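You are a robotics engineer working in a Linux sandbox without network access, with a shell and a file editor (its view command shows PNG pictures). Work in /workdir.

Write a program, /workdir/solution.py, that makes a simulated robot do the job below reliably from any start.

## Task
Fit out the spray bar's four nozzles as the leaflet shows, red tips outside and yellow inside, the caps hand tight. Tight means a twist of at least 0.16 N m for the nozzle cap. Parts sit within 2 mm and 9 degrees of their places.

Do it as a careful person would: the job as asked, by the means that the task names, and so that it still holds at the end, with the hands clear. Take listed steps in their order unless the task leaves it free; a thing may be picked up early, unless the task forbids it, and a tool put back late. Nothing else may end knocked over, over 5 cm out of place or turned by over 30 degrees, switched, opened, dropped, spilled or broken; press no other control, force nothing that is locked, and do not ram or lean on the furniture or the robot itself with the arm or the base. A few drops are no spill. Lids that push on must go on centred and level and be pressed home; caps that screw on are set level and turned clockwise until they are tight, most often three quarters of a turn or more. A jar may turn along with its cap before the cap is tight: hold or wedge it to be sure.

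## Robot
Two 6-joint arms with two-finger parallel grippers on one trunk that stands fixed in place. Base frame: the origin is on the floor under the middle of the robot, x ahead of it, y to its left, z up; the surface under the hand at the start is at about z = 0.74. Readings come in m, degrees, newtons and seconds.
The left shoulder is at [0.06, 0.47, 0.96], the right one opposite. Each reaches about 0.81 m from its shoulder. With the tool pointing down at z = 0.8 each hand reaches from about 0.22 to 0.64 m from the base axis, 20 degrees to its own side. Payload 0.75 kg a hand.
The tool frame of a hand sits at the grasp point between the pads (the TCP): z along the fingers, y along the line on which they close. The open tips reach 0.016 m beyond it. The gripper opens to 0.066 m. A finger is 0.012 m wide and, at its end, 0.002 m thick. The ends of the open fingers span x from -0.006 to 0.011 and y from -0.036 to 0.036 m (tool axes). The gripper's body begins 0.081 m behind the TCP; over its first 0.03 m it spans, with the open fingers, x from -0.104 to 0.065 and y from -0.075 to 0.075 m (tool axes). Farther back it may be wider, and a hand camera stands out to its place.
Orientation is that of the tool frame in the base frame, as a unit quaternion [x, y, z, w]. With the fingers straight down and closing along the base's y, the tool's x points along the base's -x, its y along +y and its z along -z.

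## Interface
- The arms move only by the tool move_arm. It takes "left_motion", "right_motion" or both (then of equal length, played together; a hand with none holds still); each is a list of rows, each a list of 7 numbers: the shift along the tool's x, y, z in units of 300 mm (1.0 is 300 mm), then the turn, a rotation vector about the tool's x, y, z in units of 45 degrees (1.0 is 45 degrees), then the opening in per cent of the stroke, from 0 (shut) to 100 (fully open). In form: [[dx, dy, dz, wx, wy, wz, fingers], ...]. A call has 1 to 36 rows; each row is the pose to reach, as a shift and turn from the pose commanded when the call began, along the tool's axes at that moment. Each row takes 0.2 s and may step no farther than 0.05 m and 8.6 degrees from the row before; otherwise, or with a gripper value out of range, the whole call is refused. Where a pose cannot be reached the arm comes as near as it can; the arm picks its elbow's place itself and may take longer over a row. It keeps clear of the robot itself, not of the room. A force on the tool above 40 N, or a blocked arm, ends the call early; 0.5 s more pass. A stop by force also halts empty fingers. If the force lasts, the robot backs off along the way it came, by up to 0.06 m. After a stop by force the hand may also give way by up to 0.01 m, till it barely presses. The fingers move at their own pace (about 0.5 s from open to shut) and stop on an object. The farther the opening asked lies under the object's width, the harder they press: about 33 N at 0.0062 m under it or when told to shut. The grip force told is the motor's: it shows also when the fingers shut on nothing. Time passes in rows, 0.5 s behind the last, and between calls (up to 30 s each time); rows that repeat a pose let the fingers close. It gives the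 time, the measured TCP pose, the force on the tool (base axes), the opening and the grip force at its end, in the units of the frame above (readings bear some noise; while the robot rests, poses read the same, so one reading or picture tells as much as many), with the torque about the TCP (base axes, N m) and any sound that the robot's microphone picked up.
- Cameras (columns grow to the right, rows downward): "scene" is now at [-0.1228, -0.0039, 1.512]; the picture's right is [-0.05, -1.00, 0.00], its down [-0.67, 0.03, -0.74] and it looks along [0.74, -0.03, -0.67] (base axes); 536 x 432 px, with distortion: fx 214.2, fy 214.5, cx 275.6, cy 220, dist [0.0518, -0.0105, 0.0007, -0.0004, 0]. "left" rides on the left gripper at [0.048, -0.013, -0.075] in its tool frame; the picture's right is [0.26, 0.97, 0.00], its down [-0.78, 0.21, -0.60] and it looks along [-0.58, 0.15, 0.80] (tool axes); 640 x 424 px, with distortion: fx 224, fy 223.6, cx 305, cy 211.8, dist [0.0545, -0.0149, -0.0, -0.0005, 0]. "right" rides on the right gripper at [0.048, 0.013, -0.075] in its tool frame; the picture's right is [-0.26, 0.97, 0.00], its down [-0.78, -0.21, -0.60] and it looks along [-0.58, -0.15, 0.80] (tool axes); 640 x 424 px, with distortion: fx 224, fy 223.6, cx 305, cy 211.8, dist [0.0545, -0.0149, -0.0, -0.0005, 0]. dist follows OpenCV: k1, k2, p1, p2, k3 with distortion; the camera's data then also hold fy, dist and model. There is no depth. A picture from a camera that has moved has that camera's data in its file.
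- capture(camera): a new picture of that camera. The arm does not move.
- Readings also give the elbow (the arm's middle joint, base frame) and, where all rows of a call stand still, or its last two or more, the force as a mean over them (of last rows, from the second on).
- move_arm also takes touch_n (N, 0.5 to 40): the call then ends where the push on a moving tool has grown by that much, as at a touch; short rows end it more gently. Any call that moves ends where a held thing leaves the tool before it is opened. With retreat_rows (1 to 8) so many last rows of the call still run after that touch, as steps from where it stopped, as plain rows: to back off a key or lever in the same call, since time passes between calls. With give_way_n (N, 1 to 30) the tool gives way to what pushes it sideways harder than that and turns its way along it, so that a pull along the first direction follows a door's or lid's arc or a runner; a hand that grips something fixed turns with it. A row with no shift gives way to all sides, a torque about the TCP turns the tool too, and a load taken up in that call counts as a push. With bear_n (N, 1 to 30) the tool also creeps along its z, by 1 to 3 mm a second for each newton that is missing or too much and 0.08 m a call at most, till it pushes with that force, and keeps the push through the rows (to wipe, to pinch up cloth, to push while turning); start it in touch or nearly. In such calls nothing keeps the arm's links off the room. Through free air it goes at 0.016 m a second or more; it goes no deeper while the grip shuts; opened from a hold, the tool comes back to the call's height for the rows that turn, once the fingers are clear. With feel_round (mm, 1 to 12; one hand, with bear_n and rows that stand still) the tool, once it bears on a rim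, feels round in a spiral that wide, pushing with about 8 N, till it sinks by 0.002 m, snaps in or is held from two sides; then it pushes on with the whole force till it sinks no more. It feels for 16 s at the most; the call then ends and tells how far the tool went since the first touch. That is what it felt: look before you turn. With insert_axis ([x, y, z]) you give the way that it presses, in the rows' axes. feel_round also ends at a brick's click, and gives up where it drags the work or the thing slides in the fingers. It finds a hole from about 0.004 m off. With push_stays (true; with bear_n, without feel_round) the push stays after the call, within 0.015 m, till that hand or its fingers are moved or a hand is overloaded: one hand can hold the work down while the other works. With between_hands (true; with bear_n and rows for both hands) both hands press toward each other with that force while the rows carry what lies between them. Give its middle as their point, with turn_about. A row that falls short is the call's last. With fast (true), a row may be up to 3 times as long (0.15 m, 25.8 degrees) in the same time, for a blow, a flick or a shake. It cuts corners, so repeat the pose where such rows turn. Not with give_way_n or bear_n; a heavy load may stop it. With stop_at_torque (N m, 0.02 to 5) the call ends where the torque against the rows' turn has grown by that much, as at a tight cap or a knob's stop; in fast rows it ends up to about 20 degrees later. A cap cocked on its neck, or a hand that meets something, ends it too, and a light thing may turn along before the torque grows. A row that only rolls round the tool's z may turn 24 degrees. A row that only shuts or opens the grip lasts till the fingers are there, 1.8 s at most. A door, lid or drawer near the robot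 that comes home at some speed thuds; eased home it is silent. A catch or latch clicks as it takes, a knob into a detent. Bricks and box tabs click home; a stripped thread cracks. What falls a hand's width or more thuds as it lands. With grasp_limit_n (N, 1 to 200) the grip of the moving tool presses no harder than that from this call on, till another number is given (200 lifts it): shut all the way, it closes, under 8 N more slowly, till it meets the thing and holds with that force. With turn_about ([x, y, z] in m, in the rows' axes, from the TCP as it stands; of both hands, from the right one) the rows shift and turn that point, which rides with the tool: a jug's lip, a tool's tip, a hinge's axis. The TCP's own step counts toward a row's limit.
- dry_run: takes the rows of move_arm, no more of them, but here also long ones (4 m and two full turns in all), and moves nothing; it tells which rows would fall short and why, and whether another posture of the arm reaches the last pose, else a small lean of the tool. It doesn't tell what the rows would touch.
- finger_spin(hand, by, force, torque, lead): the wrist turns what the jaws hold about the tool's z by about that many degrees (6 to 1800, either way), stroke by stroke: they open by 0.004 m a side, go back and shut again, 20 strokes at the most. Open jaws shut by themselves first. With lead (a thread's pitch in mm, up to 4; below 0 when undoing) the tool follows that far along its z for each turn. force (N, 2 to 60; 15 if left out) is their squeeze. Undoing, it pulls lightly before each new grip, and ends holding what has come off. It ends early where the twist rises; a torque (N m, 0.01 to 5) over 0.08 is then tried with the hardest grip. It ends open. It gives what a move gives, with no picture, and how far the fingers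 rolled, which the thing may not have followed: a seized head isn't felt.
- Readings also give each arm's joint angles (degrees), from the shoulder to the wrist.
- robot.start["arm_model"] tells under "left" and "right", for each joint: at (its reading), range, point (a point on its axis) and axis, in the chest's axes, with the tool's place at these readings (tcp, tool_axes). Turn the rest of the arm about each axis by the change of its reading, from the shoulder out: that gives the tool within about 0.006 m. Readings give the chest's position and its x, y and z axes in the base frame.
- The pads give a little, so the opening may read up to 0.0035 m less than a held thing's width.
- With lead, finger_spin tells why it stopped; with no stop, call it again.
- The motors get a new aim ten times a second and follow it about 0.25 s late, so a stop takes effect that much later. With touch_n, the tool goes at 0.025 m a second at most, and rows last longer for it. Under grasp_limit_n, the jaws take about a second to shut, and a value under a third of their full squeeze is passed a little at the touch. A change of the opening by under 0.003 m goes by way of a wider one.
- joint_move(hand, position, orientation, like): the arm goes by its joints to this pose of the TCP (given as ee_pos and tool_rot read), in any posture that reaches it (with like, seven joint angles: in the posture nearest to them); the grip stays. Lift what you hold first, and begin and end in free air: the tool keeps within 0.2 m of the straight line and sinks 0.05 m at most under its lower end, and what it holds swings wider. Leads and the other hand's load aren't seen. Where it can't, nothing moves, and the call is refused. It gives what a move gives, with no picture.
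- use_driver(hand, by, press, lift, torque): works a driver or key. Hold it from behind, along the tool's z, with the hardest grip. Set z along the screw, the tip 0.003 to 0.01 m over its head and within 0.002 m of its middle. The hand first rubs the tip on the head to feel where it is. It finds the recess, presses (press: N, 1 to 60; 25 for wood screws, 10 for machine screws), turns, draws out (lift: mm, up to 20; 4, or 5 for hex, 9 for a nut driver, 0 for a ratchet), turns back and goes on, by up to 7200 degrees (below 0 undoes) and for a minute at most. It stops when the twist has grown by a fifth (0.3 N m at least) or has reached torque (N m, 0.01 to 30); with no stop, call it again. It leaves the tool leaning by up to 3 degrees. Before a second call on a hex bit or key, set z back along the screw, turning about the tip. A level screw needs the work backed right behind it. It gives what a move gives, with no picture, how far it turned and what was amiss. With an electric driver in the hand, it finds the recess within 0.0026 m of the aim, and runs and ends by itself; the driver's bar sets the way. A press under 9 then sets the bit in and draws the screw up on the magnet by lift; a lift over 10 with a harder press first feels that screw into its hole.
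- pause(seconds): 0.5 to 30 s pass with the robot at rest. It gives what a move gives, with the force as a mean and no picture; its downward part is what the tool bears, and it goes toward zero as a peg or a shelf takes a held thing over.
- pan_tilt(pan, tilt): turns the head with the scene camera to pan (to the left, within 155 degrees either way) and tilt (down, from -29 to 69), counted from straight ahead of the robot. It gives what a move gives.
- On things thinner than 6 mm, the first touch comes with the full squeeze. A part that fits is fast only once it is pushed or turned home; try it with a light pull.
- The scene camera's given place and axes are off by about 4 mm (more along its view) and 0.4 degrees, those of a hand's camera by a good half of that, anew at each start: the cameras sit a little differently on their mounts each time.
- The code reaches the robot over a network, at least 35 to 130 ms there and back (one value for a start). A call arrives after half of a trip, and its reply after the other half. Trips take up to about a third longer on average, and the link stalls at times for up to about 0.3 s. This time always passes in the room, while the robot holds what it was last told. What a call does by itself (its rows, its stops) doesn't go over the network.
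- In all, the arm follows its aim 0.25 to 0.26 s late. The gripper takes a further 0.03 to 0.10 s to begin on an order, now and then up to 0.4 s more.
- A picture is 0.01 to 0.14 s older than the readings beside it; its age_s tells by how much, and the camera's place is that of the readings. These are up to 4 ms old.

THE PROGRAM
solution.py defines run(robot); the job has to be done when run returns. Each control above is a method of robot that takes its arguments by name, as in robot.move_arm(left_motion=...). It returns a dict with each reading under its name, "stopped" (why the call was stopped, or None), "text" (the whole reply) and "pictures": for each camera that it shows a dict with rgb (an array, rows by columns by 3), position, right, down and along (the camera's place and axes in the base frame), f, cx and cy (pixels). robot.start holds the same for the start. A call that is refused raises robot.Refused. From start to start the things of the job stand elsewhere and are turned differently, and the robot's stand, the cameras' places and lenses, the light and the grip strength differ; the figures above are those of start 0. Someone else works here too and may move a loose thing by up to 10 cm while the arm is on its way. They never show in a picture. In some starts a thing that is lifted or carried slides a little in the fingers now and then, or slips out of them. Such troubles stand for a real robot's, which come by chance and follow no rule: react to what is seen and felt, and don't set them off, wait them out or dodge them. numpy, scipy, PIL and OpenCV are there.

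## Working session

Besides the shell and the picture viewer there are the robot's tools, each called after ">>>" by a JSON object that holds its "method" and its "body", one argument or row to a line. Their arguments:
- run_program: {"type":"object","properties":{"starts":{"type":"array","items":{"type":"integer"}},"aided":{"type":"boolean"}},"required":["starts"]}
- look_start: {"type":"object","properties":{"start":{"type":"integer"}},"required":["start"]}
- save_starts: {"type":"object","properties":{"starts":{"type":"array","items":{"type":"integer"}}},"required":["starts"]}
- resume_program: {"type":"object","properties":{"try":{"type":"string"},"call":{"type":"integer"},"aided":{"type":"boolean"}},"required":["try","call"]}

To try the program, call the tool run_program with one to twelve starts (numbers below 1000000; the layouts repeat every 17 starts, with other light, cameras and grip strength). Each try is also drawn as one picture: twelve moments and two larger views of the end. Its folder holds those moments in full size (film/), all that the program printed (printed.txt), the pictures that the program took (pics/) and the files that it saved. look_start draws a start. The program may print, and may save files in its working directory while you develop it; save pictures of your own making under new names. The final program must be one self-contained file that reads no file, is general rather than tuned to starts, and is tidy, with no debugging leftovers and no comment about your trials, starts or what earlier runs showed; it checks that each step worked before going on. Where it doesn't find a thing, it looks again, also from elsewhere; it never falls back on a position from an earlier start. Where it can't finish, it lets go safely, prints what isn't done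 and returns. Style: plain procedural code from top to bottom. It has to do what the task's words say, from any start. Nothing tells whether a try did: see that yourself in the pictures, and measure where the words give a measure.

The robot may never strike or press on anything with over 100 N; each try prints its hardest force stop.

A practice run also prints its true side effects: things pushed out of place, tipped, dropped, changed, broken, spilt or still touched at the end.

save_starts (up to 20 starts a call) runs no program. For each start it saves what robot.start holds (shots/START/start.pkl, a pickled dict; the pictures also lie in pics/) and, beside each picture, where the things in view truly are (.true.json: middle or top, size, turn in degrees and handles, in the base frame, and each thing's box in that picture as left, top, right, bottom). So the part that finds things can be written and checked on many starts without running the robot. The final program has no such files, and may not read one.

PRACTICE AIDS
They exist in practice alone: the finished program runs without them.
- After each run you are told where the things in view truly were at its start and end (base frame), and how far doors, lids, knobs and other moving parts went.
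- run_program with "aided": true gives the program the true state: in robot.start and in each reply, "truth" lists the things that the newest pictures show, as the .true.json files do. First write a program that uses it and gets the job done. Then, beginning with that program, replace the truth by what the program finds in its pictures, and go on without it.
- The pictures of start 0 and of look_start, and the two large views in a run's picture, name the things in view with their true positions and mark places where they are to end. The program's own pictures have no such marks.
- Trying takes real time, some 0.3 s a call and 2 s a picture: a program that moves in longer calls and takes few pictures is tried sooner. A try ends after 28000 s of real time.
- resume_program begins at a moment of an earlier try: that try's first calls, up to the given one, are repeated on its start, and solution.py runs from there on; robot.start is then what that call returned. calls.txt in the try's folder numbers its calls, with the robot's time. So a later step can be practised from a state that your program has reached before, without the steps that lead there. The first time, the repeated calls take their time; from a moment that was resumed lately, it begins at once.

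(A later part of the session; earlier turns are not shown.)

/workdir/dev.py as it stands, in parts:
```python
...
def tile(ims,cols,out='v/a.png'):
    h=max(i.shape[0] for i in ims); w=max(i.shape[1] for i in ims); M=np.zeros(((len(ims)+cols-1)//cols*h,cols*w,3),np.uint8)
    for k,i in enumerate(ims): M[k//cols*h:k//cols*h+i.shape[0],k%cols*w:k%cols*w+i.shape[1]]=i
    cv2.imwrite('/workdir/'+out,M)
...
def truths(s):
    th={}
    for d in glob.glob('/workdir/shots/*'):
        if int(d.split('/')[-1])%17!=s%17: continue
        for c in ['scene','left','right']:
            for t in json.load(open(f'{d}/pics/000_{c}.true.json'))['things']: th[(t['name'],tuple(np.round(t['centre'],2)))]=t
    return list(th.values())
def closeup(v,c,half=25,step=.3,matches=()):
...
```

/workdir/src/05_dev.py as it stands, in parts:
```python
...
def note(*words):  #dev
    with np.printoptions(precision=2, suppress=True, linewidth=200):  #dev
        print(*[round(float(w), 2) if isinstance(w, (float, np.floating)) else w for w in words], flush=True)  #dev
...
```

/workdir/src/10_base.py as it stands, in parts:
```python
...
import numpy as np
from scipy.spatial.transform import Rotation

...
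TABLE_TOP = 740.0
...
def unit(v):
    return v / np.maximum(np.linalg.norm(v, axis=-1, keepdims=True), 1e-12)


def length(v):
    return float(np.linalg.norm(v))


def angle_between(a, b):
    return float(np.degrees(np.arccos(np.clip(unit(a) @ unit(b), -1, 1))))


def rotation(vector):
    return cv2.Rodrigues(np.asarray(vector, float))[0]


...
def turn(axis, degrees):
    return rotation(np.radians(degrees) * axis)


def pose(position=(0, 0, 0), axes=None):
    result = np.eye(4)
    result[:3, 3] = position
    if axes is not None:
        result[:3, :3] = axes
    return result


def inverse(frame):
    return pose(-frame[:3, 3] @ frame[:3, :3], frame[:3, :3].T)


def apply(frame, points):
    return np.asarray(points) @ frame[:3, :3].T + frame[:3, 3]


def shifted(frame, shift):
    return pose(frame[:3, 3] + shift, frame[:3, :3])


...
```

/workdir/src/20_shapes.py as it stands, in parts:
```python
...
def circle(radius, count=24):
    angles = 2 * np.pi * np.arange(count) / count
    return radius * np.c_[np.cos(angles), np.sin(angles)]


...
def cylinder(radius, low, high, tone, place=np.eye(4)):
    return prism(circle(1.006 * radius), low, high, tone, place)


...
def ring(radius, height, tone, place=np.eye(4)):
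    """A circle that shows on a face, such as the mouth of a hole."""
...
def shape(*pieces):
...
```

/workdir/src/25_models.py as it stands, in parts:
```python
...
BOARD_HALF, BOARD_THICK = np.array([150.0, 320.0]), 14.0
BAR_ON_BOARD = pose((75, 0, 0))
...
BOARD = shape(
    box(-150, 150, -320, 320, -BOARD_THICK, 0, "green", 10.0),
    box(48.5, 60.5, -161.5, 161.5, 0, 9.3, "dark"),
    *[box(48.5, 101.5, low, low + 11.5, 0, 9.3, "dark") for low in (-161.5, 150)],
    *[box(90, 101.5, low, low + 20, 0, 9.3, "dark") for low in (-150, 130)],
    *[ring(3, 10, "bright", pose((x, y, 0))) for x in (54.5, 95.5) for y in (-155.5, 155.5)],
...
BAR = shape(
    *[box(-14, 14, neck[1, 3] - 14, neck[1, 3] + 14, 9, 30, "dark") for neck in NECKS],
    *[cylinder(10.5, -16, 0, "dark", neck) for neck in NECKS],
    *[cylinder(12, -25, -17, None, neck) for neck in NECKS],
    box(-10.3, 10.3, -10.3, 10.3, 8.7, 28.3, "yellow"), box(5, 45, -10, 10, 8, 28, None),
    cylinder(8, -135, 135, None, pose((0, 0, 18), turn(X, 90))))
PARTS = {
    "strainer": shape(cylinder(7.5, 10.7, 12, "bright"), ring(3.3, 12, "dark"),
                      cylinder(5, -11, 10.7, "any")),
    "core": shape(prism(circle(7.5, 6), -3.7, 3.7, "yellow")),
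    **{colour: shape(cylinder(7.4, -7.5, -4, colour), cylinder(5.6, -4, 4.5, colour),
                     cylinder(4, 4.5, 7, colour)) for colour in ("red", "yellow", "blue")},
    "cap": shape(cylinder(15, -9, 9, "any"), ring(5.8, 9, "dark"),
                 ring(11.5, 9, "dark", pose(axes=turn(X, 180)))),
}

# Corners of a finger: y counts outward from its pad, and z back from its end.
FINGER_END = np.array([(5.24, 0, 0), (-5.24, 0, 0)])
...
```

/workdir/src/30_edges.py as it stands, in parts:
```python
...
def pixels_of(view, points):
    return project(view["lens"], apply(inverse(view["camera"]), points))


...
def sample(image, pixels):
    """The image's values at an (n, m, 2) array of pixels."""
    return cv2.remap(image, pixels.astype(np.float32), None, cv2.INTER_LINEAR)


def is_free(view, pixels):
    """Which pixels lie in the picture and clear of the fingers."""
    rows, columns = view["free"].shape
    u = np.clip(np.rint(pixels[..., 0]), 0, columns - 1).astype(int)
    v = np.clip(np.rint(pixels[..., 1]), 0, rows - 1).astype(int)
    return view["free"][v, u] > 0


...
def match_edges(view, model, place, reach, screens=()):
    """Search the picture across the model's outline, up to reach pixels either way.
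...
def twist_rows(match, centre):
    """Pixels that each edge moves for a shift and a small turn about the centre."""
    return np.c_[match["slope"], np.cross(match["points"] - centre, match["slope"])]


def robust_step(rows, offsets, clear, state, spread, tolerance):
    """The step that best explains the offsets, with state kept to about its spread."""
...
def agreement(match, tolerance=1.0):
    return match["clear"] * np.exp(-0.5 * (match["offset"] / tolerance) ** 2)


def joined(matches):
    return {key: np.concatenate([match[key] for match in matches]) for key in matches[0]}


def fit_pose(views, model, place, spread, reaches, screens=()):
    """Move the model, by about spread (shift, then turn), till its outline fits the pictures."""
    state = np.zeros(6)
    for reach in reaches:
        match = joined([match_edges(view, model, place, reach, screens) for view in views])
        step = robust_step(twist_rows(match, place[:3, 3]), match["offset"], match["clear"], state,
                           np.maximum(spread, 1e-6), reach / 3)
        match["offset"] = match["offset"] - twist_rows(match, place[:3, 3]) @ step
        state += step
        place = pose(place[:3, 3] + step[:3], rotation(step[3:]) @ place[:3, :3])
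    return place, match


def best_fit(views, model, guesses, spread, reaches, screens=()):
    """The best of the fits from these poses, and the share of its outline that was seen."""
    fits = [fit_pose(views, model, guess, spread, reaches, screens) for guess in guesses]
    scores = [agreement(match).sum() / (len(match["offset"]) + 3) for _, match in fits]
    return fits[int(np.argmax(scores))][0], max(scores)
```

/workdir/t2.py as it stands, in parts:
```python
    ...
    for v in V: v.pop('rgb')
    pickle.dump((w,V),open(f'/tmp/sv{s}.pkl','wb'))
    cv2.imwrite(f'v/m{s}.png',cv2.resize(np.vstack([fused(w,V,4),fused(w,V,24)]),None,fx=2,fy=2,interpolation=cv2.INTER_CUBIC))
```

View /workdir/v/a.png

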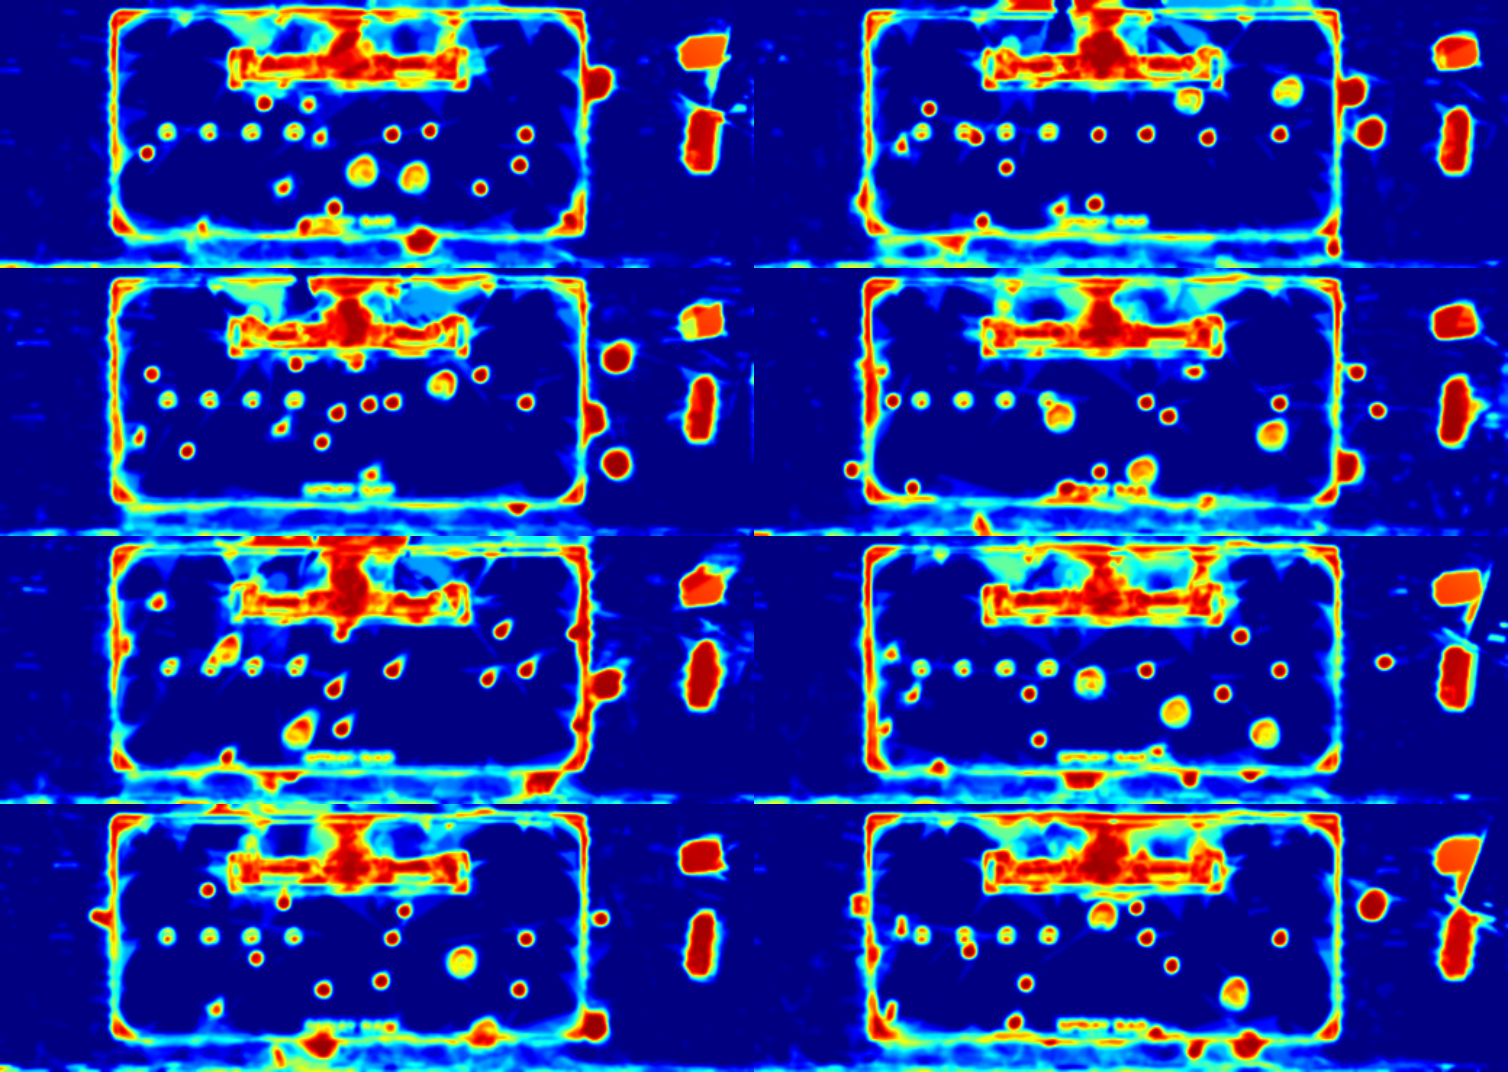

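```bash
cd /workdir; cat > t3.py <<'EOF'
from dev import *
CUES=[("red",6,(1,-1.3,0.3),2.5,13),("yellow",5,(0.3,0.7,-1),2.5,13),("blue",6,(-.5,-.5,1),2.5,13),("cap",10,(0.3,-1.3,1),6,23),("strainer",24,(-.33,-.33,-.33),1,5.5),("strainer",7,(.53,-.53,1),2.5,16)]
step=1.5
for s in (18,19,20,21,22,23,27,32):
    w,V=pickle.load(open(f'/tmp/sv{s}.pkl','rb')); T=truths(s)
    g=np.stack(np.mgrid[170:-200:-step,480:-560:-step],-1); on=(np.abs(g)<BOARD_HALF).all(-1); M={}
    t=time.time()
    for h in (6,24):
        G=apply(w['board'],np.dstack([g,np.where(on,h,h-14)])).astype(np.float32)
        S=0;W=0
        for v in V:
            px=pixels_of(v,G); d=G-v['camera'][:3,3]; r=np.linalg.norm(d,axis=-1); ok=is_free(v,px)&(-d[...,2]/r>0.6)
            wt=ok*(200/r)**3; S=S+wt[...,None]*np.log(15.+sample(v['smooth'],px)); W=W+wt
        M[h]=(S/np.maximum(W,1e-6)[...,None]).astype(np.float32),W
    print(s,time.time()-t)
    for kind,h,wts,blur,rad in CUES:
        m,W=M[24 if h>20 else 6]; f=m@np.float32(wts); cells=np.stack(np.indices(f.shape)[::-1],-1)
        fs=cv2.GaussianBlur(f,(0,0),min(blur,2)/step)
        ring_=np.sort([sample(fs,cells+o/step) for o in circle(rad,12)],axis=0)[-3]
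        R=(cv2.GaussianBlur(f,(0,0),blur/step)-ring_)*(cv2.erode(np.uint8(W>0.2),np.ones((15,15)))>0)
        R=cv2.GaussianBlur(R,(0,0),blur/step/2)
        pk=np.argwhere((R==cv2.dilate(R,np.ones((15,15))))&(R>0.01)); pk=sorted(pk,key=lambda p:-R[tuple(p)])[:{'yellow':10,'red':4,'blue':3}.get(kind,8)]
        def tag(p):
            d=[(length(np.array(t['centre'][:2])*1000-G[tuple(p)][:2]),t['name']) for t in T]; d,n=min(d)
            return n.replace('nozzle ','').replace('swirl ','')[:2] if d<11 else '%d,%d'%tuple(g[tuple(p)])
        print('  ',kind,h,*['%.2f:%s'%(R[tuple(p)],tag(p)) for p in pk])
EOF
python3 t3.py
```

```text
18 1.3906517028808594
   red 6 0.78:re 0.73:re 0.27:9,-483 0.24:-32,-477
   yellow 5 0.74:ye 0.63:ye 0.59:co 0.58:co 0.51:co 0.32:117,-1 0.32:co 0.28:re 0.27:re 0.13:74,-1
   blue 6 0.57:bl 0.53:-16,-244 0.12:90,-471
   cap 10 0.22:bl 0.21:-16,-244 0.13:re 0.10:90,-475 0.10:re 0.07:93,-499 0.06:ca 0.05:ca
   strainer 24 0.87:-167,-100 0.85:st 0.83:st 0.72:st 0.70:ca 0.60:st 0.36:60,0 0.33:62,-18
   strainer 7 0.49:78,18 0.45:75,-30 0.40:80,-78 0.39:77,82 0.39:75,96 0.32:74,120 0.29:75,-108 0.28:-199,367
19 1.3024864196777344
   red 6 0.83:re 0.51:re 0.23:-32,-475 0.23:8,-480
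   yellow 5 0.77:ye 0.73:ye 0.64:co 0.58:co 0.48:co 0.40:co 0.30:117,0 0.29:re 0.18:72,0 0.15:re
   blue 6 0.57:-16,-244 0.56:bl 0.18:89,-483
   cap 10 0.22:-16,-244 0.22:bl 0.13:86,-481 0.13:re 0.10:re 0.07:ca 0.07:ca 0.06:ca
   strainer 24 0.84:st 0.72:st 0.69:ca 0.68:ca 0.68:st 0.63:ca 0.55:ca 0.54:st
   strainer 7 0.54:78,22 0.50:78,-19 0.50:75,-99 0.45:74,67 0.42:75,102 0.39:74,-66 0.32:-4,-492 0.27:-199,-559
20 1.3120372295379639
   red 6 0.79:-17,-28 0.62:re 0.29:-32,-474 0.21:8,-478
   yellow 5 0.74:ye 0.68:ye 0.63:co 0.61:co 0.55:co 0.52:co 0.31:119,1 0.27:-17,-27 0.20:72,0 0.17:re
   blue 6 0.53:-14,-60 0.51:bl 0.19:87,-487
   cap 10 0.20:-16,-60 0.20:bl 0.13:-19,-28 0.12:re 0.10:86,-481 0.10:90,-496 0.08:ca 0.07:ca
   strainer 24 0.81:ca 0.77:st 0.72:st 0.71:ca 0.68:st 0.57:ca 0.55:st 0.36:-43,-319
   strainer 7 0.55:78,-19 0.54:77,24 0.49:74,-100 0.48:74,-63 0.42:74,67 0.38:77,90 0.34:-199,-559 0.29:32,-367
21 1.3595941066741943
   red 6 0.73:re 0.71:-26,-379 0.27:5,-495 0.25:-32,-472
   yellow 5 0.92:ye 0.92:ye 0.70:co 0.60:co 0.55:co 0.47:co 0.39:117,-1 0.20:re 0.18:-25,-378 0.10:8,-495
   blue 6 0.58:bl 0.58:-16,-243 0.21:83,-471
   cap 10 0.23:-16,-244 0.22:bl 0.15:-26,-379 0.14:re 0.13:84,-477 0.10:86,-495 0.06:ca 0.06:ca
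   strainer 24 1.07:st 0.88:st 0.44:ca 0.38:ca 0.37:ca 0.31:62,-16 0.30:st 0.28:62,7
   strainer 7 0.38:80,-79 0.35:77,82 0.34:st 0.32:-199,349 0.31:102,-483 0.30:74,-117 0.29:-199,480 0.27:-133,28
22 1.239767074584961
   red 6 0.77:re 0.73:re 0.28:-31,-474 0.24:8,-478
   yellow 5 0.66:co 0.62:co 0.57:38,-313 0.49:ye 0.47:co 0.45:co 0.30:117,1 0.26:re 0.25:re 0.17:75,-1
   blue 6 0.56:-16,-244 0.54:bl 0.19:96,-510
   cap 10 0.22:-16,-244 0.21:bl 0.14:86,-478 0.14:re 0.13:re 0.11:93,-498 0.07:ca 0.06:ca
   strainer 24 0.94:st 0.88:ca 0.86:st 0.77:st 0.64:ca 0.49:st 0.37:60,-112 0.36:60,-72
   strainer 7 0.66:77,22 0.53:77,-21 0.53:-196,-553 0.48:170,121 0.42:-196,-424 0.42:-196,-400 0.42:-196,-304 0.42:75,102
23 1.2269394397735596
   red 6 0.67:re 0.67:re 0.23:9,-483 0.19:-32,-477
   yellow 5 0.83:ye 0.82:ye 0.51:co 0.49:co 0.48:co 0.26:119,0 0.24:co 0.20:re 0.16:re 0.12:74,-3
   blue 6 0.59:-16,-60 0.56:-14,-244 0.14:98,-511
   cap 10 0.22:-16,-60 0.21:-16,-244 0.15:re 0.13:re 0.12:92,-474 0.10:93,-504 0.06:ca 0.06:ca
   strainer 24 0.75:st 0.73:ca 0.73:st 0.71:st 0.69:st 0.54:ca 0.37:ca 0.33:60,3
   strainer 7 0.43:80,81 0.42:80,-78 0.39:75,96 0.39:75,-28 0.38:78,16 0.32:-4,-499 0.29:75,-108 0.26:74,120
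27 1.3311560153961182
   red 6 0.77:re 0.65:re 0.24:8,-495 0.14:-31,-474
   yellow 5 0.67:ye 0.65:co 0.65:ye 0.64:co 0.61:co 0.48:co 0.28:119,-3 0.27:re 0.17:re 0.11:sp
   blue 6 0.56:-14,-60 0.53:-16,-244 0.22:92,-504
   cap 10 0.20:-16,-244 0.20:-16,-60 0.13:re 0.13:re 0.13:86,-477 0.10:89,-495 0.06:ca 0.06:ca
   strainer 24 0.83:ca 0.64:st 0.62:ca 0.61:st 0.54:ca 0.52:ca 0.28:105,-6 0.25:60,0
   strainer 7 0.36:st 0.35:78,81 0.32:-197,474 0.32:81,-76 0.32:-190,91 0.27:-7,-493 0.26:-196,415 0.24:74,-114
32 1.3762824535369873
   red 6 0.87:re 0.65:re 0.34:-62,-495 0.24:-34,-477
   yellow 5 0.90:ye 0.85:ye 0.70:co 0.66:co 0.58:co 0.35:co 0.32:117,1 0.30:re 0.19:re 0.13:71,-3
   blue 6 0.59:-16,-60 0.59:-16,-244 0.16:108,-469
   cap 10 0.23:-16,-60 0.22:-16,-244 0.13:re 0.12:re 0.12:92,-475 0.07:ca 0.06:ca 0.06:ca
   strainer 24 1.19:ca 0.82:st 0.68:st 0.61:st 0.51:ca 0.47:ca 0.43:st 0.43:62,-13
   strainer 7 0.55:80,-72 0.51:-196,-510 0.47:-196,-480 0.44:77,82 0.42:75,-27 0.39:74,-106 0.33:-5,-495 0.33:105,-480
```

```bash
cd /workdir; python3 - <<'EOF'
from dev import *
ims=[]
def side(s,c,n=2,half=16):
    w,V=pickle.load(open(f'/tmp/sv{s}.pkl','rb')); c=np.array(c,float)
    U=sorted([v for v in V if is_free(v,pixels_of(v,c))],key=lambda v:length(v['camera'][:3,3]-c)*(1+2*abs(unit(v['camera'][:3,3]-c)[2])))[:n]
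    for v in U:
        print(s,c,unit(v['camera'][:3,3]-c)); ims.append(closeup(v,c,half,half/125))
side(21,(272,227,746),1,20); side(27,(466,399,746),1,20); side(27,(340,241,766),2,20); side(27,(370,95,761),2,20); side(19,(333,-308,747),2,20); side(21,(421,-31,761),2,20); side(20,(405,-360,749),1,20); side(27,(412,187,758),1,20)
tile(ims,6)
EOF
```

```text
21 [272. 227. 746.] [-0.02  0.17  0.99]
27 [466. 399. 746.] [0.16 0.13 0.98]
27 [340. 241. 766.] [ 0.25 -0.3   0.92]
27 [340. 241. 766.] [-0.36  0.05  0.93]
27 [370.  95. 761.] [ 0.13 -0.56  0.82]
27 [370.  95. 761.] [ 0.1  -0.34  0.93]
19 [ 333. -308.  747.] [-0.13 -0.27  0.95]
19 [ 333. -308.  747.] [0.41 0.46 0.79]
21 [421. -31. 761.] [-0.06  0.3   0.95]
21 [421. -31. 761.] [-0.06 -0.01  1.  ]
20 [ 405. -360.  749.] [-0.44 -0.06  0.9 ]
27 [412. 187. 758.] [-0.08 -0.06  0.99]
```

View /workdir/v/a.png

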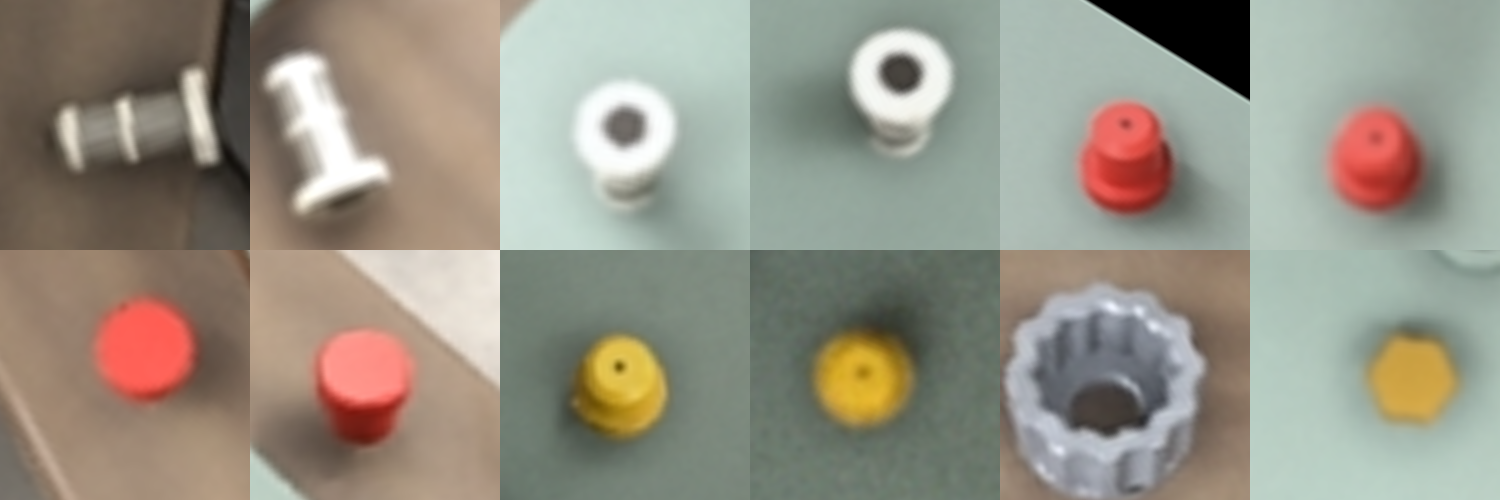

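```bash
cd /workdir; python3 - <<'EOF'
s=open('src/25_models.py').read()
s=s.replace('''    "strainer": shape(cylinder(7.5, 10.7, 12, "bright"), ring(3.3, 12, "dark"),
                      cylinder(5, -11, 10.7, "any")),''','''    "strainer": shape(cylinder(7.5, 10, 12, "bright"), ring(3.3, 12, "dark"),
                      cylinder(4.7, -9.5, 10, "any"), cylinder(5.2, -11.8, -9.5, "bright")),''')
s=s.replace("ring(11.5, 9,","ring(11.3, 9,")
open('src/25_models.py','w').write(s)
s=open('src/30_edges.py').read()
a=s.index('def best_fit')
s=s[:a]+'''def share_seen(match, tolerance=1.0):
    return agreement(match, tolerance).sum() / (len(match["offset"]) + 3)


def best_fit(views, model, guesses, spread, reaches, screens=()):
    """The best of the fits from these poses, and the share of its outline that was seen."""
    for stage, kept in ((reaches[:2], 5), (reaches[1:], 1)):
        fits = [fit_pose(views, model, guess, spread, stage, screens) for guess in guesses]
        fits = sorted(fits, key=lambda fit: -share_seen(fit[1]))[:kept]
        guesses = [place for place, _ in fits]
    return guesses[0], share_seen(fits[0][1])


'''
open('src/30_edges.py','w').write(s)
EOF
cat > src/60_finding.py <<'EOF'
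# ---------------------------------------------------------------- finding the parts

CELL = 1.5

# What marks a part in a map from above: the map's height over the ground, a mix of its colours,
# the size of the spot, the radius at which the spot has ended, and its least strength.
CUES = [
    (("red",), 6, (1, -1.3, 0.3), 2.5, 13, 0.15),
    (("blue",), 6, (-0.5, -0.5, 1), 2.5, 13, 0.15),
    (("yellow", "core"), 6, (0.3, 0.7, -1), 2.5, 13, 0.1),
    (("cap",), 6, (0.3, -1.3, 1), 6, 23, 0.015),
    (("strainer",), 24, (-0.33, -0.33, -0.33), 1, 5.5, 0.15),
    (("strainer",), 6, (0.53, -0.53, 1), 2.5, 16, 0.12),
]


def on_board(world, points):
    return apply(inverse(world["board"]), points)


def ground(world, points, margin=0.0):
    """The height of the board or the table under these points."""
    over = (np.abs(on_board(world, points)[..., :2]) < BOARD_HALF + margin).all(axis=-1)
    return TABLE_TOP + BOARD_THICK * over


def fixed_screens(world):
    return ([(BOARD["solids"][0], world["board"])]
            + [(solid, world["bar"]) for solid in BAR["solids"]])


def depth_below(kind, axes):
    """How far a part that is turned like this reaches down from its middle."""
    return -(PARTS[kind]["rows"][:, 0] @ axes[2]).min()


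def tilt_of(place):
    return angle_between(place[:3, 2], Z)


def colour_map(views, grid):
    """The mean logarithmic colour that the pictures show at these points, and how many do."""
    total, weights, counts = 0.0, 1e-6, 0
    for view in views:
        pixels, rays = pixels_of(view, grid), grid - view["camera"][:3, 3]
        distance = np.linalg.norm(rays, axis=-1)
        seen = is_free(view, pixels) & (rays[..., 2] < -0.6 * distance)
        weight = (seen * (200 / distance) ** 3)[..., None]
        total = total + weight * np.log(15.0 + sample(view["smooth"], pixels))
        weights, counts = weights + weight, counts + seen
    return (total / weights).astype(np.float32), counts


def spots(values, size, radius, least):
    """The cells that stand out from nearly all of a ring around them, strongest first."""
    cells = np.stack(np.indices(values.shape)[::-1], axis=-1)
    fine = cv2.GaussianBlur(values, (0, 0), min(size, 2) / CELL)
    around = np.sort([sample(fine, cells + offset) for offset in circle(radius / CELL, 12)], axis=0)
    strength = cv2.GaussianBlur(values, (0, 0), size / CELL) - around[-3]
    strength = cv2.GaussianBlur(strength, (0, 0), 0.5 * size / CELL)
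    peaks = np.argwhere((strength == cv2.dilate(strength, np.ones((13, 13)))) & (strength > least))
    return sorted(map(tuple, peaks), key=lambda peak: -strength[peak])


def resting_poses(kind, point):
    """Ways in which a part may stand, lean or lie on this point."""
    places = []
    for tilt, count in ((0, 1), (40, 6), (90, 12), (140, 6), (180, 1)):
        for azimuth in np.arange(count) * 360 / count:
            axes = turn(Z, azimuth) @ turn(Y, tilt) @ turn(Z, 30 * (tilt + azimuth / 360 >= 90.5))
            places.append(pose(point + depth_below(kind, axes) * Z, axes))
    return places


def nearest_views(views, point, count):
    seeing = [view for view in views if is_free(view, pixels_of(view, point))]
    return sorted(seeing, key=lambda view: length(view["camera"][:3, 3] - point))[:count]


def make_part(kind, place, score):
    if kind == "core" and place[2, 2] < 0:  # a core is the same either way up
        place = place @ pose(axes=turn(X, 180))
    return {"kind": kind, "place": place, "score": score}


def identify(world, views, kinds, point):
    """The part of one of these kinds that best explains what the pictures show on this point."""
    screens = fixed_screens(world)[:1]
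    parts = [make_part(kind, *best_fit(views, PARTS[kind], resting_poses(kind, point),
                                       [3, 3, 2, 0.2, 0.2, 0.2], (6, 4, 3, 2), screens))
             for kind in kinds]
    if world.get("verbose"): note("    ", *[(p["kind"], round(p["score"], 2), int(tilt_of(p["place"]))) for p in parts], on_board(world, point).round())  #dev
    return max(parts, key=lambda part: part["score"])


def find_parts(world, views, centre, radius):
    """Replace the loose parts known within the radius by those that the pictures show."""
    cells = np.stack(np.mgrid[-200:200:CELL, -600:560:CELL], axis=-1)
    grid = apply(world["board"], np.dstack([cells, np.zeros(cells.shape[:2])]))
    grid[..., 2] = ground(world, grid, 1.0)
    maps = {height: colour_map(views, grid + height * Z) for height in (6, 24)}
    covered = cv2.erode(np.uint8(maps[6][1] >= 2), np.ones((11, 11))) > 0
    covered &= np.linalg.norm((grid - centre)[..., :2], axis=-1) < radius
    covered &= (np.abs(cells - BAR_ON_BOARD[:2, 3]) > (24, 158)).any(axis=-1)
    parts = [part for part in world["parts"] if length((part["place"][:3, 3] - centre)[:2]) > radius]
    for kinds, height, mix, size, edge, least in CUES:
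        for cell in spots(maps[height][0] @ np.float32(mix), size, edge, least):
            taken = any(length((part["place"][:3, 3] - grid[cell])[:2]) < RADII[part["kind"]] + 4
                        for part in parts)
            if covered[cell] and not taken:
                part = identify(world, nearest_views(views, grid[cell] + 6 * Z, 6), kinds, grid[cell])
                if part["score"] > 0.55:
                    parts.append(part)
    world["parts"] = parts


EOF
python3 - <<'EOF'
s=open('/workdir/src/25_models.py').read()
s=s.replace('''# Corners of a finger''','''RADII = {kind: 15.0 if kind == "cap" else 7.5 for kind in PARTS}

# Corners of a finger''')
open('/workdir/src/25_models.py','w').write(s)
EOF
cat > t4.py <<'EOF'
from dev import *
from collections import Counter
for s in map(int,sys.argv[2:]):
    w,V=pickle.load(open(f'/tmp/sv{s}.pkl','rb')); T=truths(s); w['parts']=[]; w['verbose']=int(sys.argv[1]); t=time.time()
    find_parts(w,V,w['board'][:3,3],1000)
    print(s,'%.1fs'%(time.time()-t),dict(Counter(p['kind'] for p in w['parts'])))
    out=[]
    for p in w['parts']:
        c=p['place'][:3,3]; d,k=min((length(np.array(t['centre'])*1000-c),k) for k,t in enumerate(T))
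        out.append('%s %.2f t%d/%s z%+.1f'%(p['kind'][:3],p['score'],tilt_of(p['place']),T[k]['tilt'] if d<12 else '?',c[2]-depth_below(p['kind'],p['place'][:3,:3])-ground(w,c)))
    print('   ',' | '.join(out))
EOF
python3 t4.py 1 27
```

```text
     ('red', np.float64(0.64), 3) [-86.  35.   0.]
     ('red', np.float64(0.65), 10) [  13. -348.  -14.]
     ('red', np.float64(0.37), 30) [   8. -495.  -14.]
     ('blue', np.float64(0.86), 2) [-16. -60.   0.]
     ('blue', np.float64(0.77), 1) [ -16. -244.    0.]
     ('blue', np.float64(0.56), 31) [  92. -504.  -14.]
     ('blue', np.float64(0.49), 155) [  85. -473.  -14.]
     ('yellow', np.float64(0.75), 3) ('core', np.float64(0.73), 11) [ -85. -234.    0.]
     ('yellow', np.float64(0.61), 7) ('core', np.float64(0.9), 4) [ 52. 194.   0.]
     ('yellow', np.float64(0.61), 8) ('core', np.float64(0.61), 33) [-74. -45.   0.]
     ('yellow', np.float64(0.78), 164) ('core', np.float64(0.89), 1) [34. 88.  0.]
     ('yellow', np.float64(0.58), 12) ('core', np.float64(0.78), 7) [ 23. -76.   0.]
     ('yellow', np.float64(0.56), 20) ('core', np.float64(0.74), 3) [-42. 128.   0.]
     ('yellow', np.float64(0.34), 152) ('core', np.float64(0.24), 80) [119.  -3.   0.]
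     ('cap', np.float64(0.52), 123) [  86. -477.  -14.]
     ('cap', np.float64(0.68), 0) [ -53. -156.    0.]
     ('cap', np.float64(0.63), 2) [-140. -339.  -14.]
     ('cap', np.float64(0.48), 89) [   1. -492.  -14.]
     ('cap', np.float64(0.62), 2) [-149. -190.    0.]
     ('cap', np.float64(0.65), 41) [-166.   34.  -14.]
     ('cap', np.float64(0.22), 77) [ 13. 346. -14.]
     ('cap', np.float64(0.54), 81) [ -52. -488.  -14.]
     ('strainer', np.float64(0.21), 131) [ 148. -119.    0.]
     ('strainer', np.float64(0.64), 3) [-116.  182.    0.]
     ('strainer', np.float64(0.56), 4) [-140.  -58.    0.]
     ('strainer', np.float64(0.3), 146) [106.  -6.   0.]
     ('strainer', np.float64(0.28), 142) [103.   9.   0.]
     ('strainer', np.float64(0.47), 154) [-22.  76.   0.]
     ('strainer', np.float64(0.28), 78) [ 139. -317.    0.]
     ('strainer', np.float64(0.42), 89) [  90. -489.  -14.]
     ('strainer', np.float64(0.1), 49) [181. -34. -14.]
     ('strainer', np.float64(0.41), 41) [  97. -476.  -14.]
     ('strainer', np.float64(0.23), 86) [ 140. -162.    0.]
     ('strainer', np.float64(0.42), 156) [-11. 258.   0.]
     ('strainer', np.float64(0.23), 79) [140. 326. -14.]
     ('strainer', np.float64(0.2), 100) [140. -38.   0.]
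     ('strainer', np.float64(0.14), 134) [140. -57.   0.]
     ('strainer', np.float64(0.23), 90) [  92. -168.    0.]
     ('strainer', np.float64(0.45), 150) [-12. 248.   0.]
     ('strainer', np.float64(0.31), 90) [-134. -312.    0.]
     ('strainer', np.float64(0.46), 155) [-12. 183.   0.]
     ('strainer', np.float64(0.34), 100) [ 19. 325. -14.]
     ('strainer', np.float64(0.13), 137) [140. -93.   0.]
     ('strainer', np.float64(0.21), 123) [-185.  478.  -14.]
     ('strainer', np.float64(0.18), 148) [ 130. -329.  -14.]
     ('strainer', np.float64(0.23), 88) [199. -18. -14.]
     ('strainer', np.float64(0.28), 92) [193.  38. -14.]
     ('strainer', np.float64(0.73), 85) [ 11. 340. -14.]
     ('strainer', np.float64(0.32), 81) [-190.   92.  -14.]
     ('strainer', np.float64(0.6), 84) [-178.   96.  -14.]
     ('strainer', np.float64(0.36), 151) [  -6. -494.  -14.]
     ('strainer', np.float64(0.29), 86) [ 193. -588.  -14.]
     ('strainer', np.float64(0.19), 89) [-197.  416.  -14.]
     ('strainer', np.float64(0.24), 100) [-200. -600.  -14.]
     ('strainer', np.float64(0.21), 88) [-200.  324.  -14.]
     ('strainer', np.float64(0.4), 170) [ 106. -468.  -14.]
     ('strainer', np.float64(0.44), 76) [ 106. -497.  -14.]
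     ('strainer', np.float64(0.18), 89) [-197.  368.  -14.]
     ('strainer', np.float64(0.28), 34) [-136.   56.    0.]
     ('strainer', np.float64(0.18), 79) [-199. -570.  -14.]
     ('strainer', np.float64(0.4), 136) [ -50. -488.  -14.]
     ('strainer', np.float64(0.37), 115) [-135.  -28.    0.]
     ('strainer', np.float64(0.14), 83) [-198. -542.  -14.]
27 26.5s {'red': 2, 'blue': 3, 'yellow': 2, 'core': 4, 'cap': 4, 'strainer': 4}
    red 0.64 t3/0 z-1.2 | red 0.65 t10/0 z+0.8 | blu 0.86 t2/? z+0.8 | blu 0.77 t1/? z+1.4 | blu 0.56 t31/? z+6.5 | yel 0.75 t3/0 z+0.9 | cor 0.90 t4/0 z-0.4 | yel 0.61 t8/0 z-0.1 | cor 0.89 t1/0 z+0.2 | cor 0.78 t7/0 z-0.8 | cor 0.74 t3/0 z-0.2 | cap 0.68 t0/0 z-0.6 | cap 0.63 t2/0 z-0.8 | cap 0.62 t2/0 z-1.8 | cap 0.65 t41/41 z-0.8 | str 0.64 t3/0 z-0.3 | str 0.56 t4/0 z+1.1 | str 0.73 t85/83 z-0.1 | str 0.60 t84/83 z-0.6
```

```bash
cd /workdir; cat > t5.py <<'EOF'
from dev import *
w,V=pickle.load(open(f'/tmp/sv27.pkl','rb')); ims=[]
for kind,p in (('red',(-86,35,0)),('yellow',(-74,-45,0)),('core',(-42,128,0)),('cap',(-53,-156,0)),('strainer',(-116,182,0))):
    p=apply(w['board'],p); U=nearest_views(V,p+6*Z,7); part=identify(w,U,(kind,),p)
    ms=[match_edges(v,PARTS[kind],part['place'],2) for v in U]
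    print(kind,[(v['hand'][0],int(length(v['camera'][:3,3]-p)),int(angle_between(v['camera'][:3,3]-p,Z)),round(float(share_seen(m)),2),round(float(np.median(m['offset'])),2)) for v,m in zip(U,ms)])
    ims+=[closeup(v,part['place'][:3,3],22,.2,[m]) for v,m in zip(U,ms)]
tile(ims,7)
EOF
python3 t5.py
```

```text
red [('l', 224, 19, 0.83, -0.08), ('l', 232, 21, 0.71, -0.13), ('r', 238, 33, 0.83, -0.03), ('l', 247, 28, 0.4, -0.73), ('l', 255, 31, 0.58, -0.23), ('r', 260, 37, 0.29, -0.88), ('l', 265, 34, 0.79, -0.11)]
yellow [('r', 205, 14, 0.8, 0.09), ('l', 212, 4, 0.7, 0.18), ('r', 237, 29, 0.34, -1.26), ('l', 249, 28, 0.65, 0.15), ('r', 252, 35, 0.46, -0.46), ('l', 270, 37, 0.49, -0.09), ('l', 277, 38, 0.44, -0.25)]
core [('l', 216, 6, 0.88, -0.09), ('l', 235, 22, 0.42, 0.74), ('l', 239, 9, 0.86, -0.32), ('l', 259, 33, 0.37, 0.03), ('l', 268, 37, 0.8, -0.43), ('l', 274, 37, 0.81, -0.4), ('l', 276, 38, 0.79, -0.36)]
cap [('r', 208, 17, 0.57, -0.27), ('r', 223, 23, 0.68, -0.11), ('r', 235, 29, 0.71, -0.14), ('l', 244, 29, 0.61, -0.31), ('r', 244, 32, 0.72, -0.13), ('r', 246, 16, 0.71, -0.24), ('r', 250, 33, 0.39, 0.34)]
strainer [('l', 230, 20, 0.65, -0.21), ('l', 232, 21, 0.77, -0.01), ('l', 245, 15, 0.56, -0.32), ('l', 253, 21, 0.71, -0.15), ('l', 254, 31, 0.43, -0.74), ('l', 281, 39, 0.62, -0.61), ('l', 294, 36, 0.36, -0.25)]
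```

View /workdir/v/a.png

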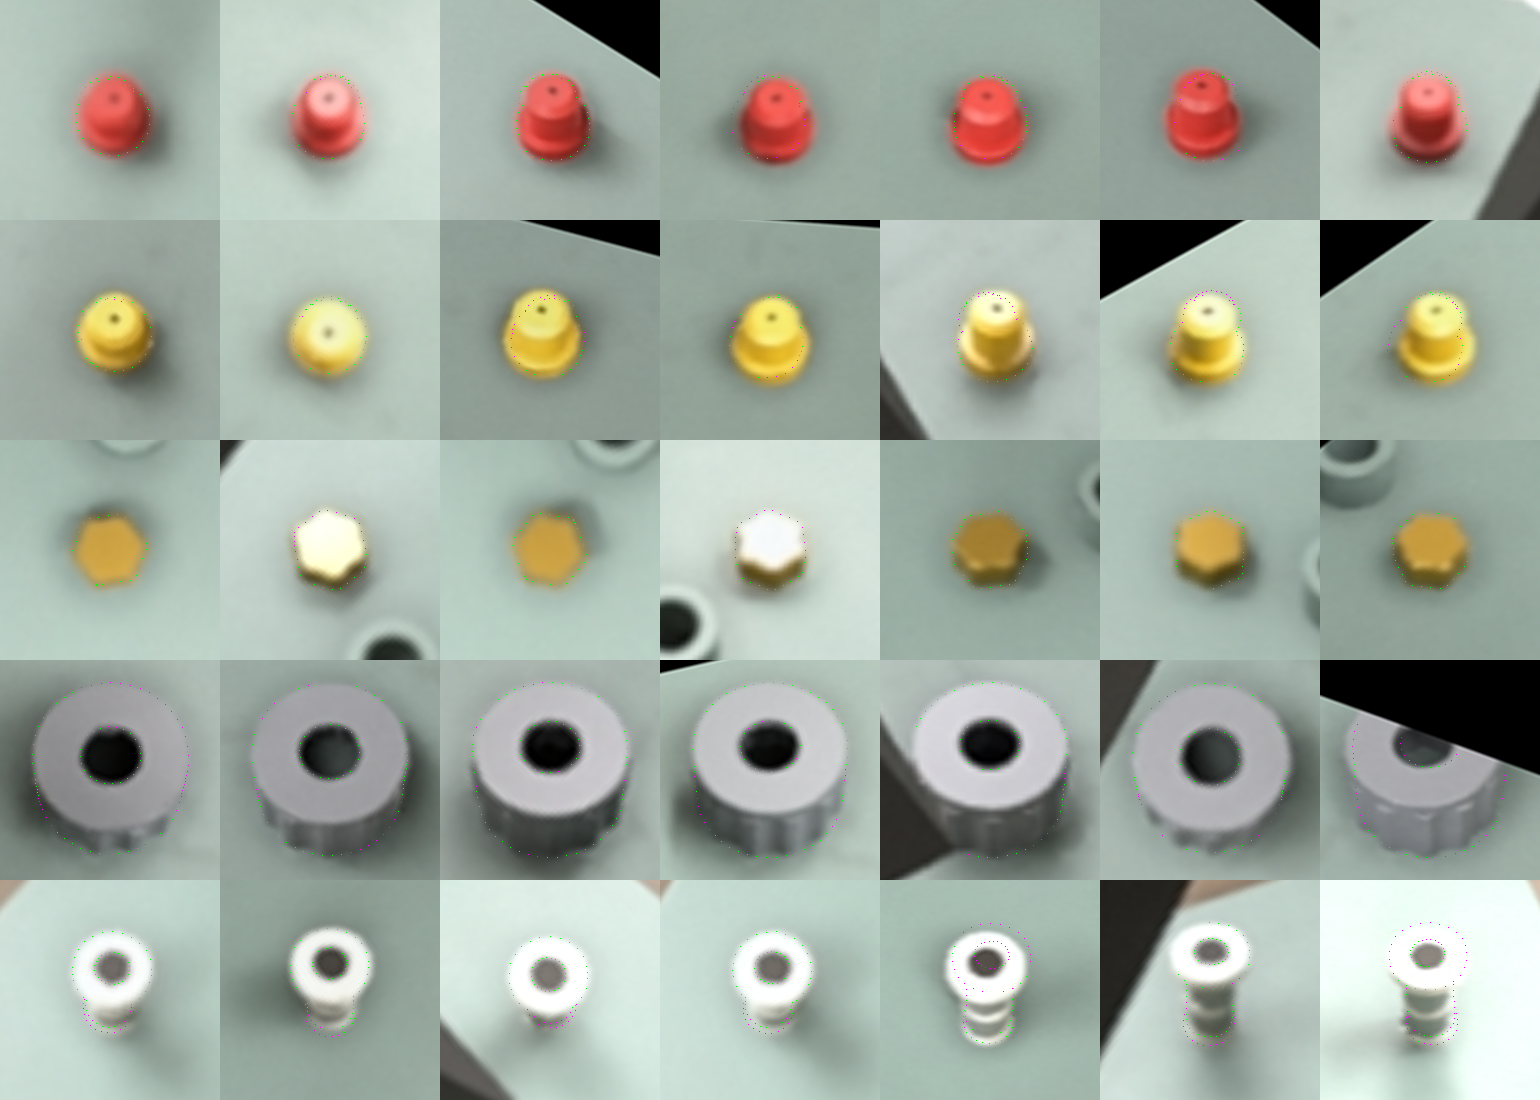

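```bash
cd /workdir; python3 - <<'EOF'
s=open('src/30_edges.py').read()
a=s.index('def fit_pose'); b=s.index('def share_seen')
s=s[:a]+'''def fit_pose(views, model, place, spread, reaches, screens=()):
    """Move the model, by about spread (shift, then turn), till its outline fits the pictures.

    Of several pictures each has a little play, as its camera's place is not known exactly.
    """
    spread = np.maximum(np.r_[spread, [0.5 * (len(views) > 1)] * 3 * len(views)], 1e-6)
    state = np.zeros(len(spread))
    for reach in reaches:
        matches = [match_edges(view, model, shifted(place, play), reach, screens)
                   for view, play in zip(views, state[6:].reshape(-1, 3))]
        match = joined(matches)
        rows = np.c_[twist_rows(match, place[:3, 3]), block_diag(*[m["slope"] for m in matches])]
        step = robust_step(rows, match["offset"], match["clear"], state, spread, reach / 3)
        match["offset"] = match["offset"] - rows @ step
        state += step
        place = pose(place[:3, 3] + step[:3], rotation(step[3:6]) @ place[:3, :3])
    return place, match


'''+s[b:]
s=s.replace("def share_seen(match, tolerance=1.0)","def share_seen(match, tolerance=0.7)")
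open('src/30_edges.py','w').write(s)
s=open('src/10_base.py').read()
s=s.replace("from scipy.spatial.transform","from scipy.linalg import block_diag\nfrom scipy.spatial import ConvexHull\nfrom scipy.spatial.transform")
open('src/10_base.py','w').write(s)
s=open('src/60_finding.py').read()
s=s.replace('''if world.get("verbose"): note("    ", *[(p["kind"], round(p["score"], 2), int(tilt_of(p["place"]))) for p in parts], on_board(world, point).round())''','''world.setdefault("tried", []).append(("/".join("%s %.2f t%d" % (p["kind"][:3], p["score"], tilt_of(p["place"])) for p in parts), max(p["score"] for p in parts), point))''')
open('src/60_finding.py','w').write(s)
EOF
cat > t4.py <<'EOF'
from dev import *
from collections import Counter
for s in map(int,sys.argv[1:]):
    w,V=pickle.load(open(f'/tmp/sv{s}.pkl','rb')); T=truths(s); w['parts']=[]; t=time.time()
    find_parts(w,V,w['board'][:3,3],1000)
    print(s,'%.1fs'%(time.time()-t),len(w['tried']),dict(Counter(p['kind'] for p in w['parts'])))
    out=[]
    for txt,sc,c in w['tried']:
        d,k=min((length(np.array(t['centre'][:2])*1000-c[:2]),k) for k,t in enumerate(T))
        if sc>0.42: out.append(txt+(' T%d'%T[k]['tilt'] if d<12 else ' @%d,%d'%tuple(on_board(w,c)[:2])))
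    print('   ',' | '.join(out))
EOF
(python3 t4.py 27 22 > /tmp/a.txt &  python3 t4.py 32 19 > /tmp/b.txt; wait); cat /tmp/a.txt /tmp/b.txt
```

```text
27 31.0s 65 {'red': 2, 'blue': 2, 'yellow': 2, 'core': 4, 'cap': 4, 'strainer': 3}
    red 0.89 t1 T0 | red 0.74 t3 T0 | blu 0.86 t1 @-15,-60 | blu 0.86 t1 @-15,-244 | blu 0.48 t29 @92,-504 | blu 0.45 t155 @85,-472 | yel 0.74 t3/cor 0.69 t7 T0 | yel 0.56 t24/cor 0.86 t4 T0 | yel 0.71 t1/cor 0.60 t37 T0 | yel 0.75 t169/cor 0.85 t6 T0 | yel 0.52 t14/cor 0.77 t5 T0 | yel 0.50 t152/cor 0.69 t3 T0 | cap 0.45 t123 @86,-477 | cap 0.52 t90 @89,-495 | cap 0.65 t0 T0 | cap 0.71 t1 T0 | cap 0.76 t0 T0 | cap 0.74 t41 T41 | cap 0.52 t81 @-51,-487 | str 0.66 t0 T0 | str 0.65 t3 T0 | str 0.43 t155 @-21,76 | str 0.44 t157 @-12,183 | str 0.43 t12 @100,-501 | str 0.65 t86 T83 | str 0.54 t83 T83
22 42.5s 90 {'red': 2, 'blue': 2, 'core': 4, 'yellow': 2, 'cap': 4, 'strainer': 4}
    red 0.90 t1 T0 | red 0.89 t0 T0 | red 0.45 t12 @-59,-493 | blu 0.89 t0 @-15,-244 | blu 0.90 t0 T0 | yel 0.56 t164/cor 0.86 t6 T0 | yel 0.55 t19/cor 0.80 t3 T0 | yel 0.71 t5/cor 0.63 t9 @37,-313 | yel 0.68 t4/cor 0.62 t10 T0 | yel 0.54 t143/cor 0.66 t47 T40 | yel 0.59 t174/cor 0.65 t25 T0 | cap 0.79 t0 T0 | cap 0.62 t1 T0 | cap 0.60 t0 T0 | cap 0.58 t89 T90 | cap 0.45 t75 @-2,-492 | cap 0.42 t72 @-54,-489 | str 0.71 t0 T0 | str 0.69 t0 T0 | str 0.68 t0 T0 | str 0.65 t2 T0 | str 0.49 t85 @-50,-484
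32 42.3s 86 {'red': 2, 'blue': 2, 'yellow': 2, 'core': 3, 'cap': 4, 'strainer': 4}
    red 0.83 t1 T0 | red 0.76 t0 T0 | red 0.46 t17 @-63,-494 | blu 0.92 t2 @-15,-59 | blu 0.94 t1 @-15,-244 | yel 0.64 t3/cor 0.42 t21 T0 | yel 0.58 t4/cor 0.53 t76 T0 | yel 0.63 t171/cor 0.86 t1 T0 | yel 0.60 t17/cor 0.89 t5 T0 | yel 0.41 t12/cor 0.55 t6 T0 | yel 0.39 t24/cor 0.53 t85 T90 | cap 0.75 t179 T180 | cap 0.59 t0 T0 | cap 0.66 t0 T0 | cap 0.79 t36 T36 | str 0.67 t2 T0 | str 0.59 t2 T0 | str 0.65 t1 T0 | str 0.70 t1 T0 | str 0.43 t168 @-20,193 | str 0.42 t139 @-6,-495 | str 0.44 t131 @-54,-488
19 28.9s 62 {'red': 2, 'blue': 2, 'yellow': 2, 'core': 4, 'cap': 4, 'strainer': 4}
    red 0.87 t1 T0 | red 0.78 t177 T180 | blu 0.91 t1 @-15,-244 | blu 0.91 t1 T0 | yel 0.84 t1/cor 0.69 t7 T0 | yel 0.78 t0/cor 0.60 t25 T0 | yel 0.83 t178/cor 0.90 t2 T0 | yel 0.59 t173/cor 0.83 t5 T0 | yel 0.53 t25/cor 0.77 t4 T0 | yel 0.51 t173/cor 0.63 t6 T0 | cap 0.79 t0 T0 | cap 0.86 t0 T0 | cap 0.65 t0 T0 | cap 0.67 t0 T0 | cap 0.44 t77 @0,-493 | str 0.72 t1 T0 | str 0.76 t1 T0 | str 0.74 t0 T0 | str 0.71 t2 T0 | str 0.42 t145 @-12,187 | str 0.44 t149 @-20,133 | str 0.44 t137 @-54,-487
```

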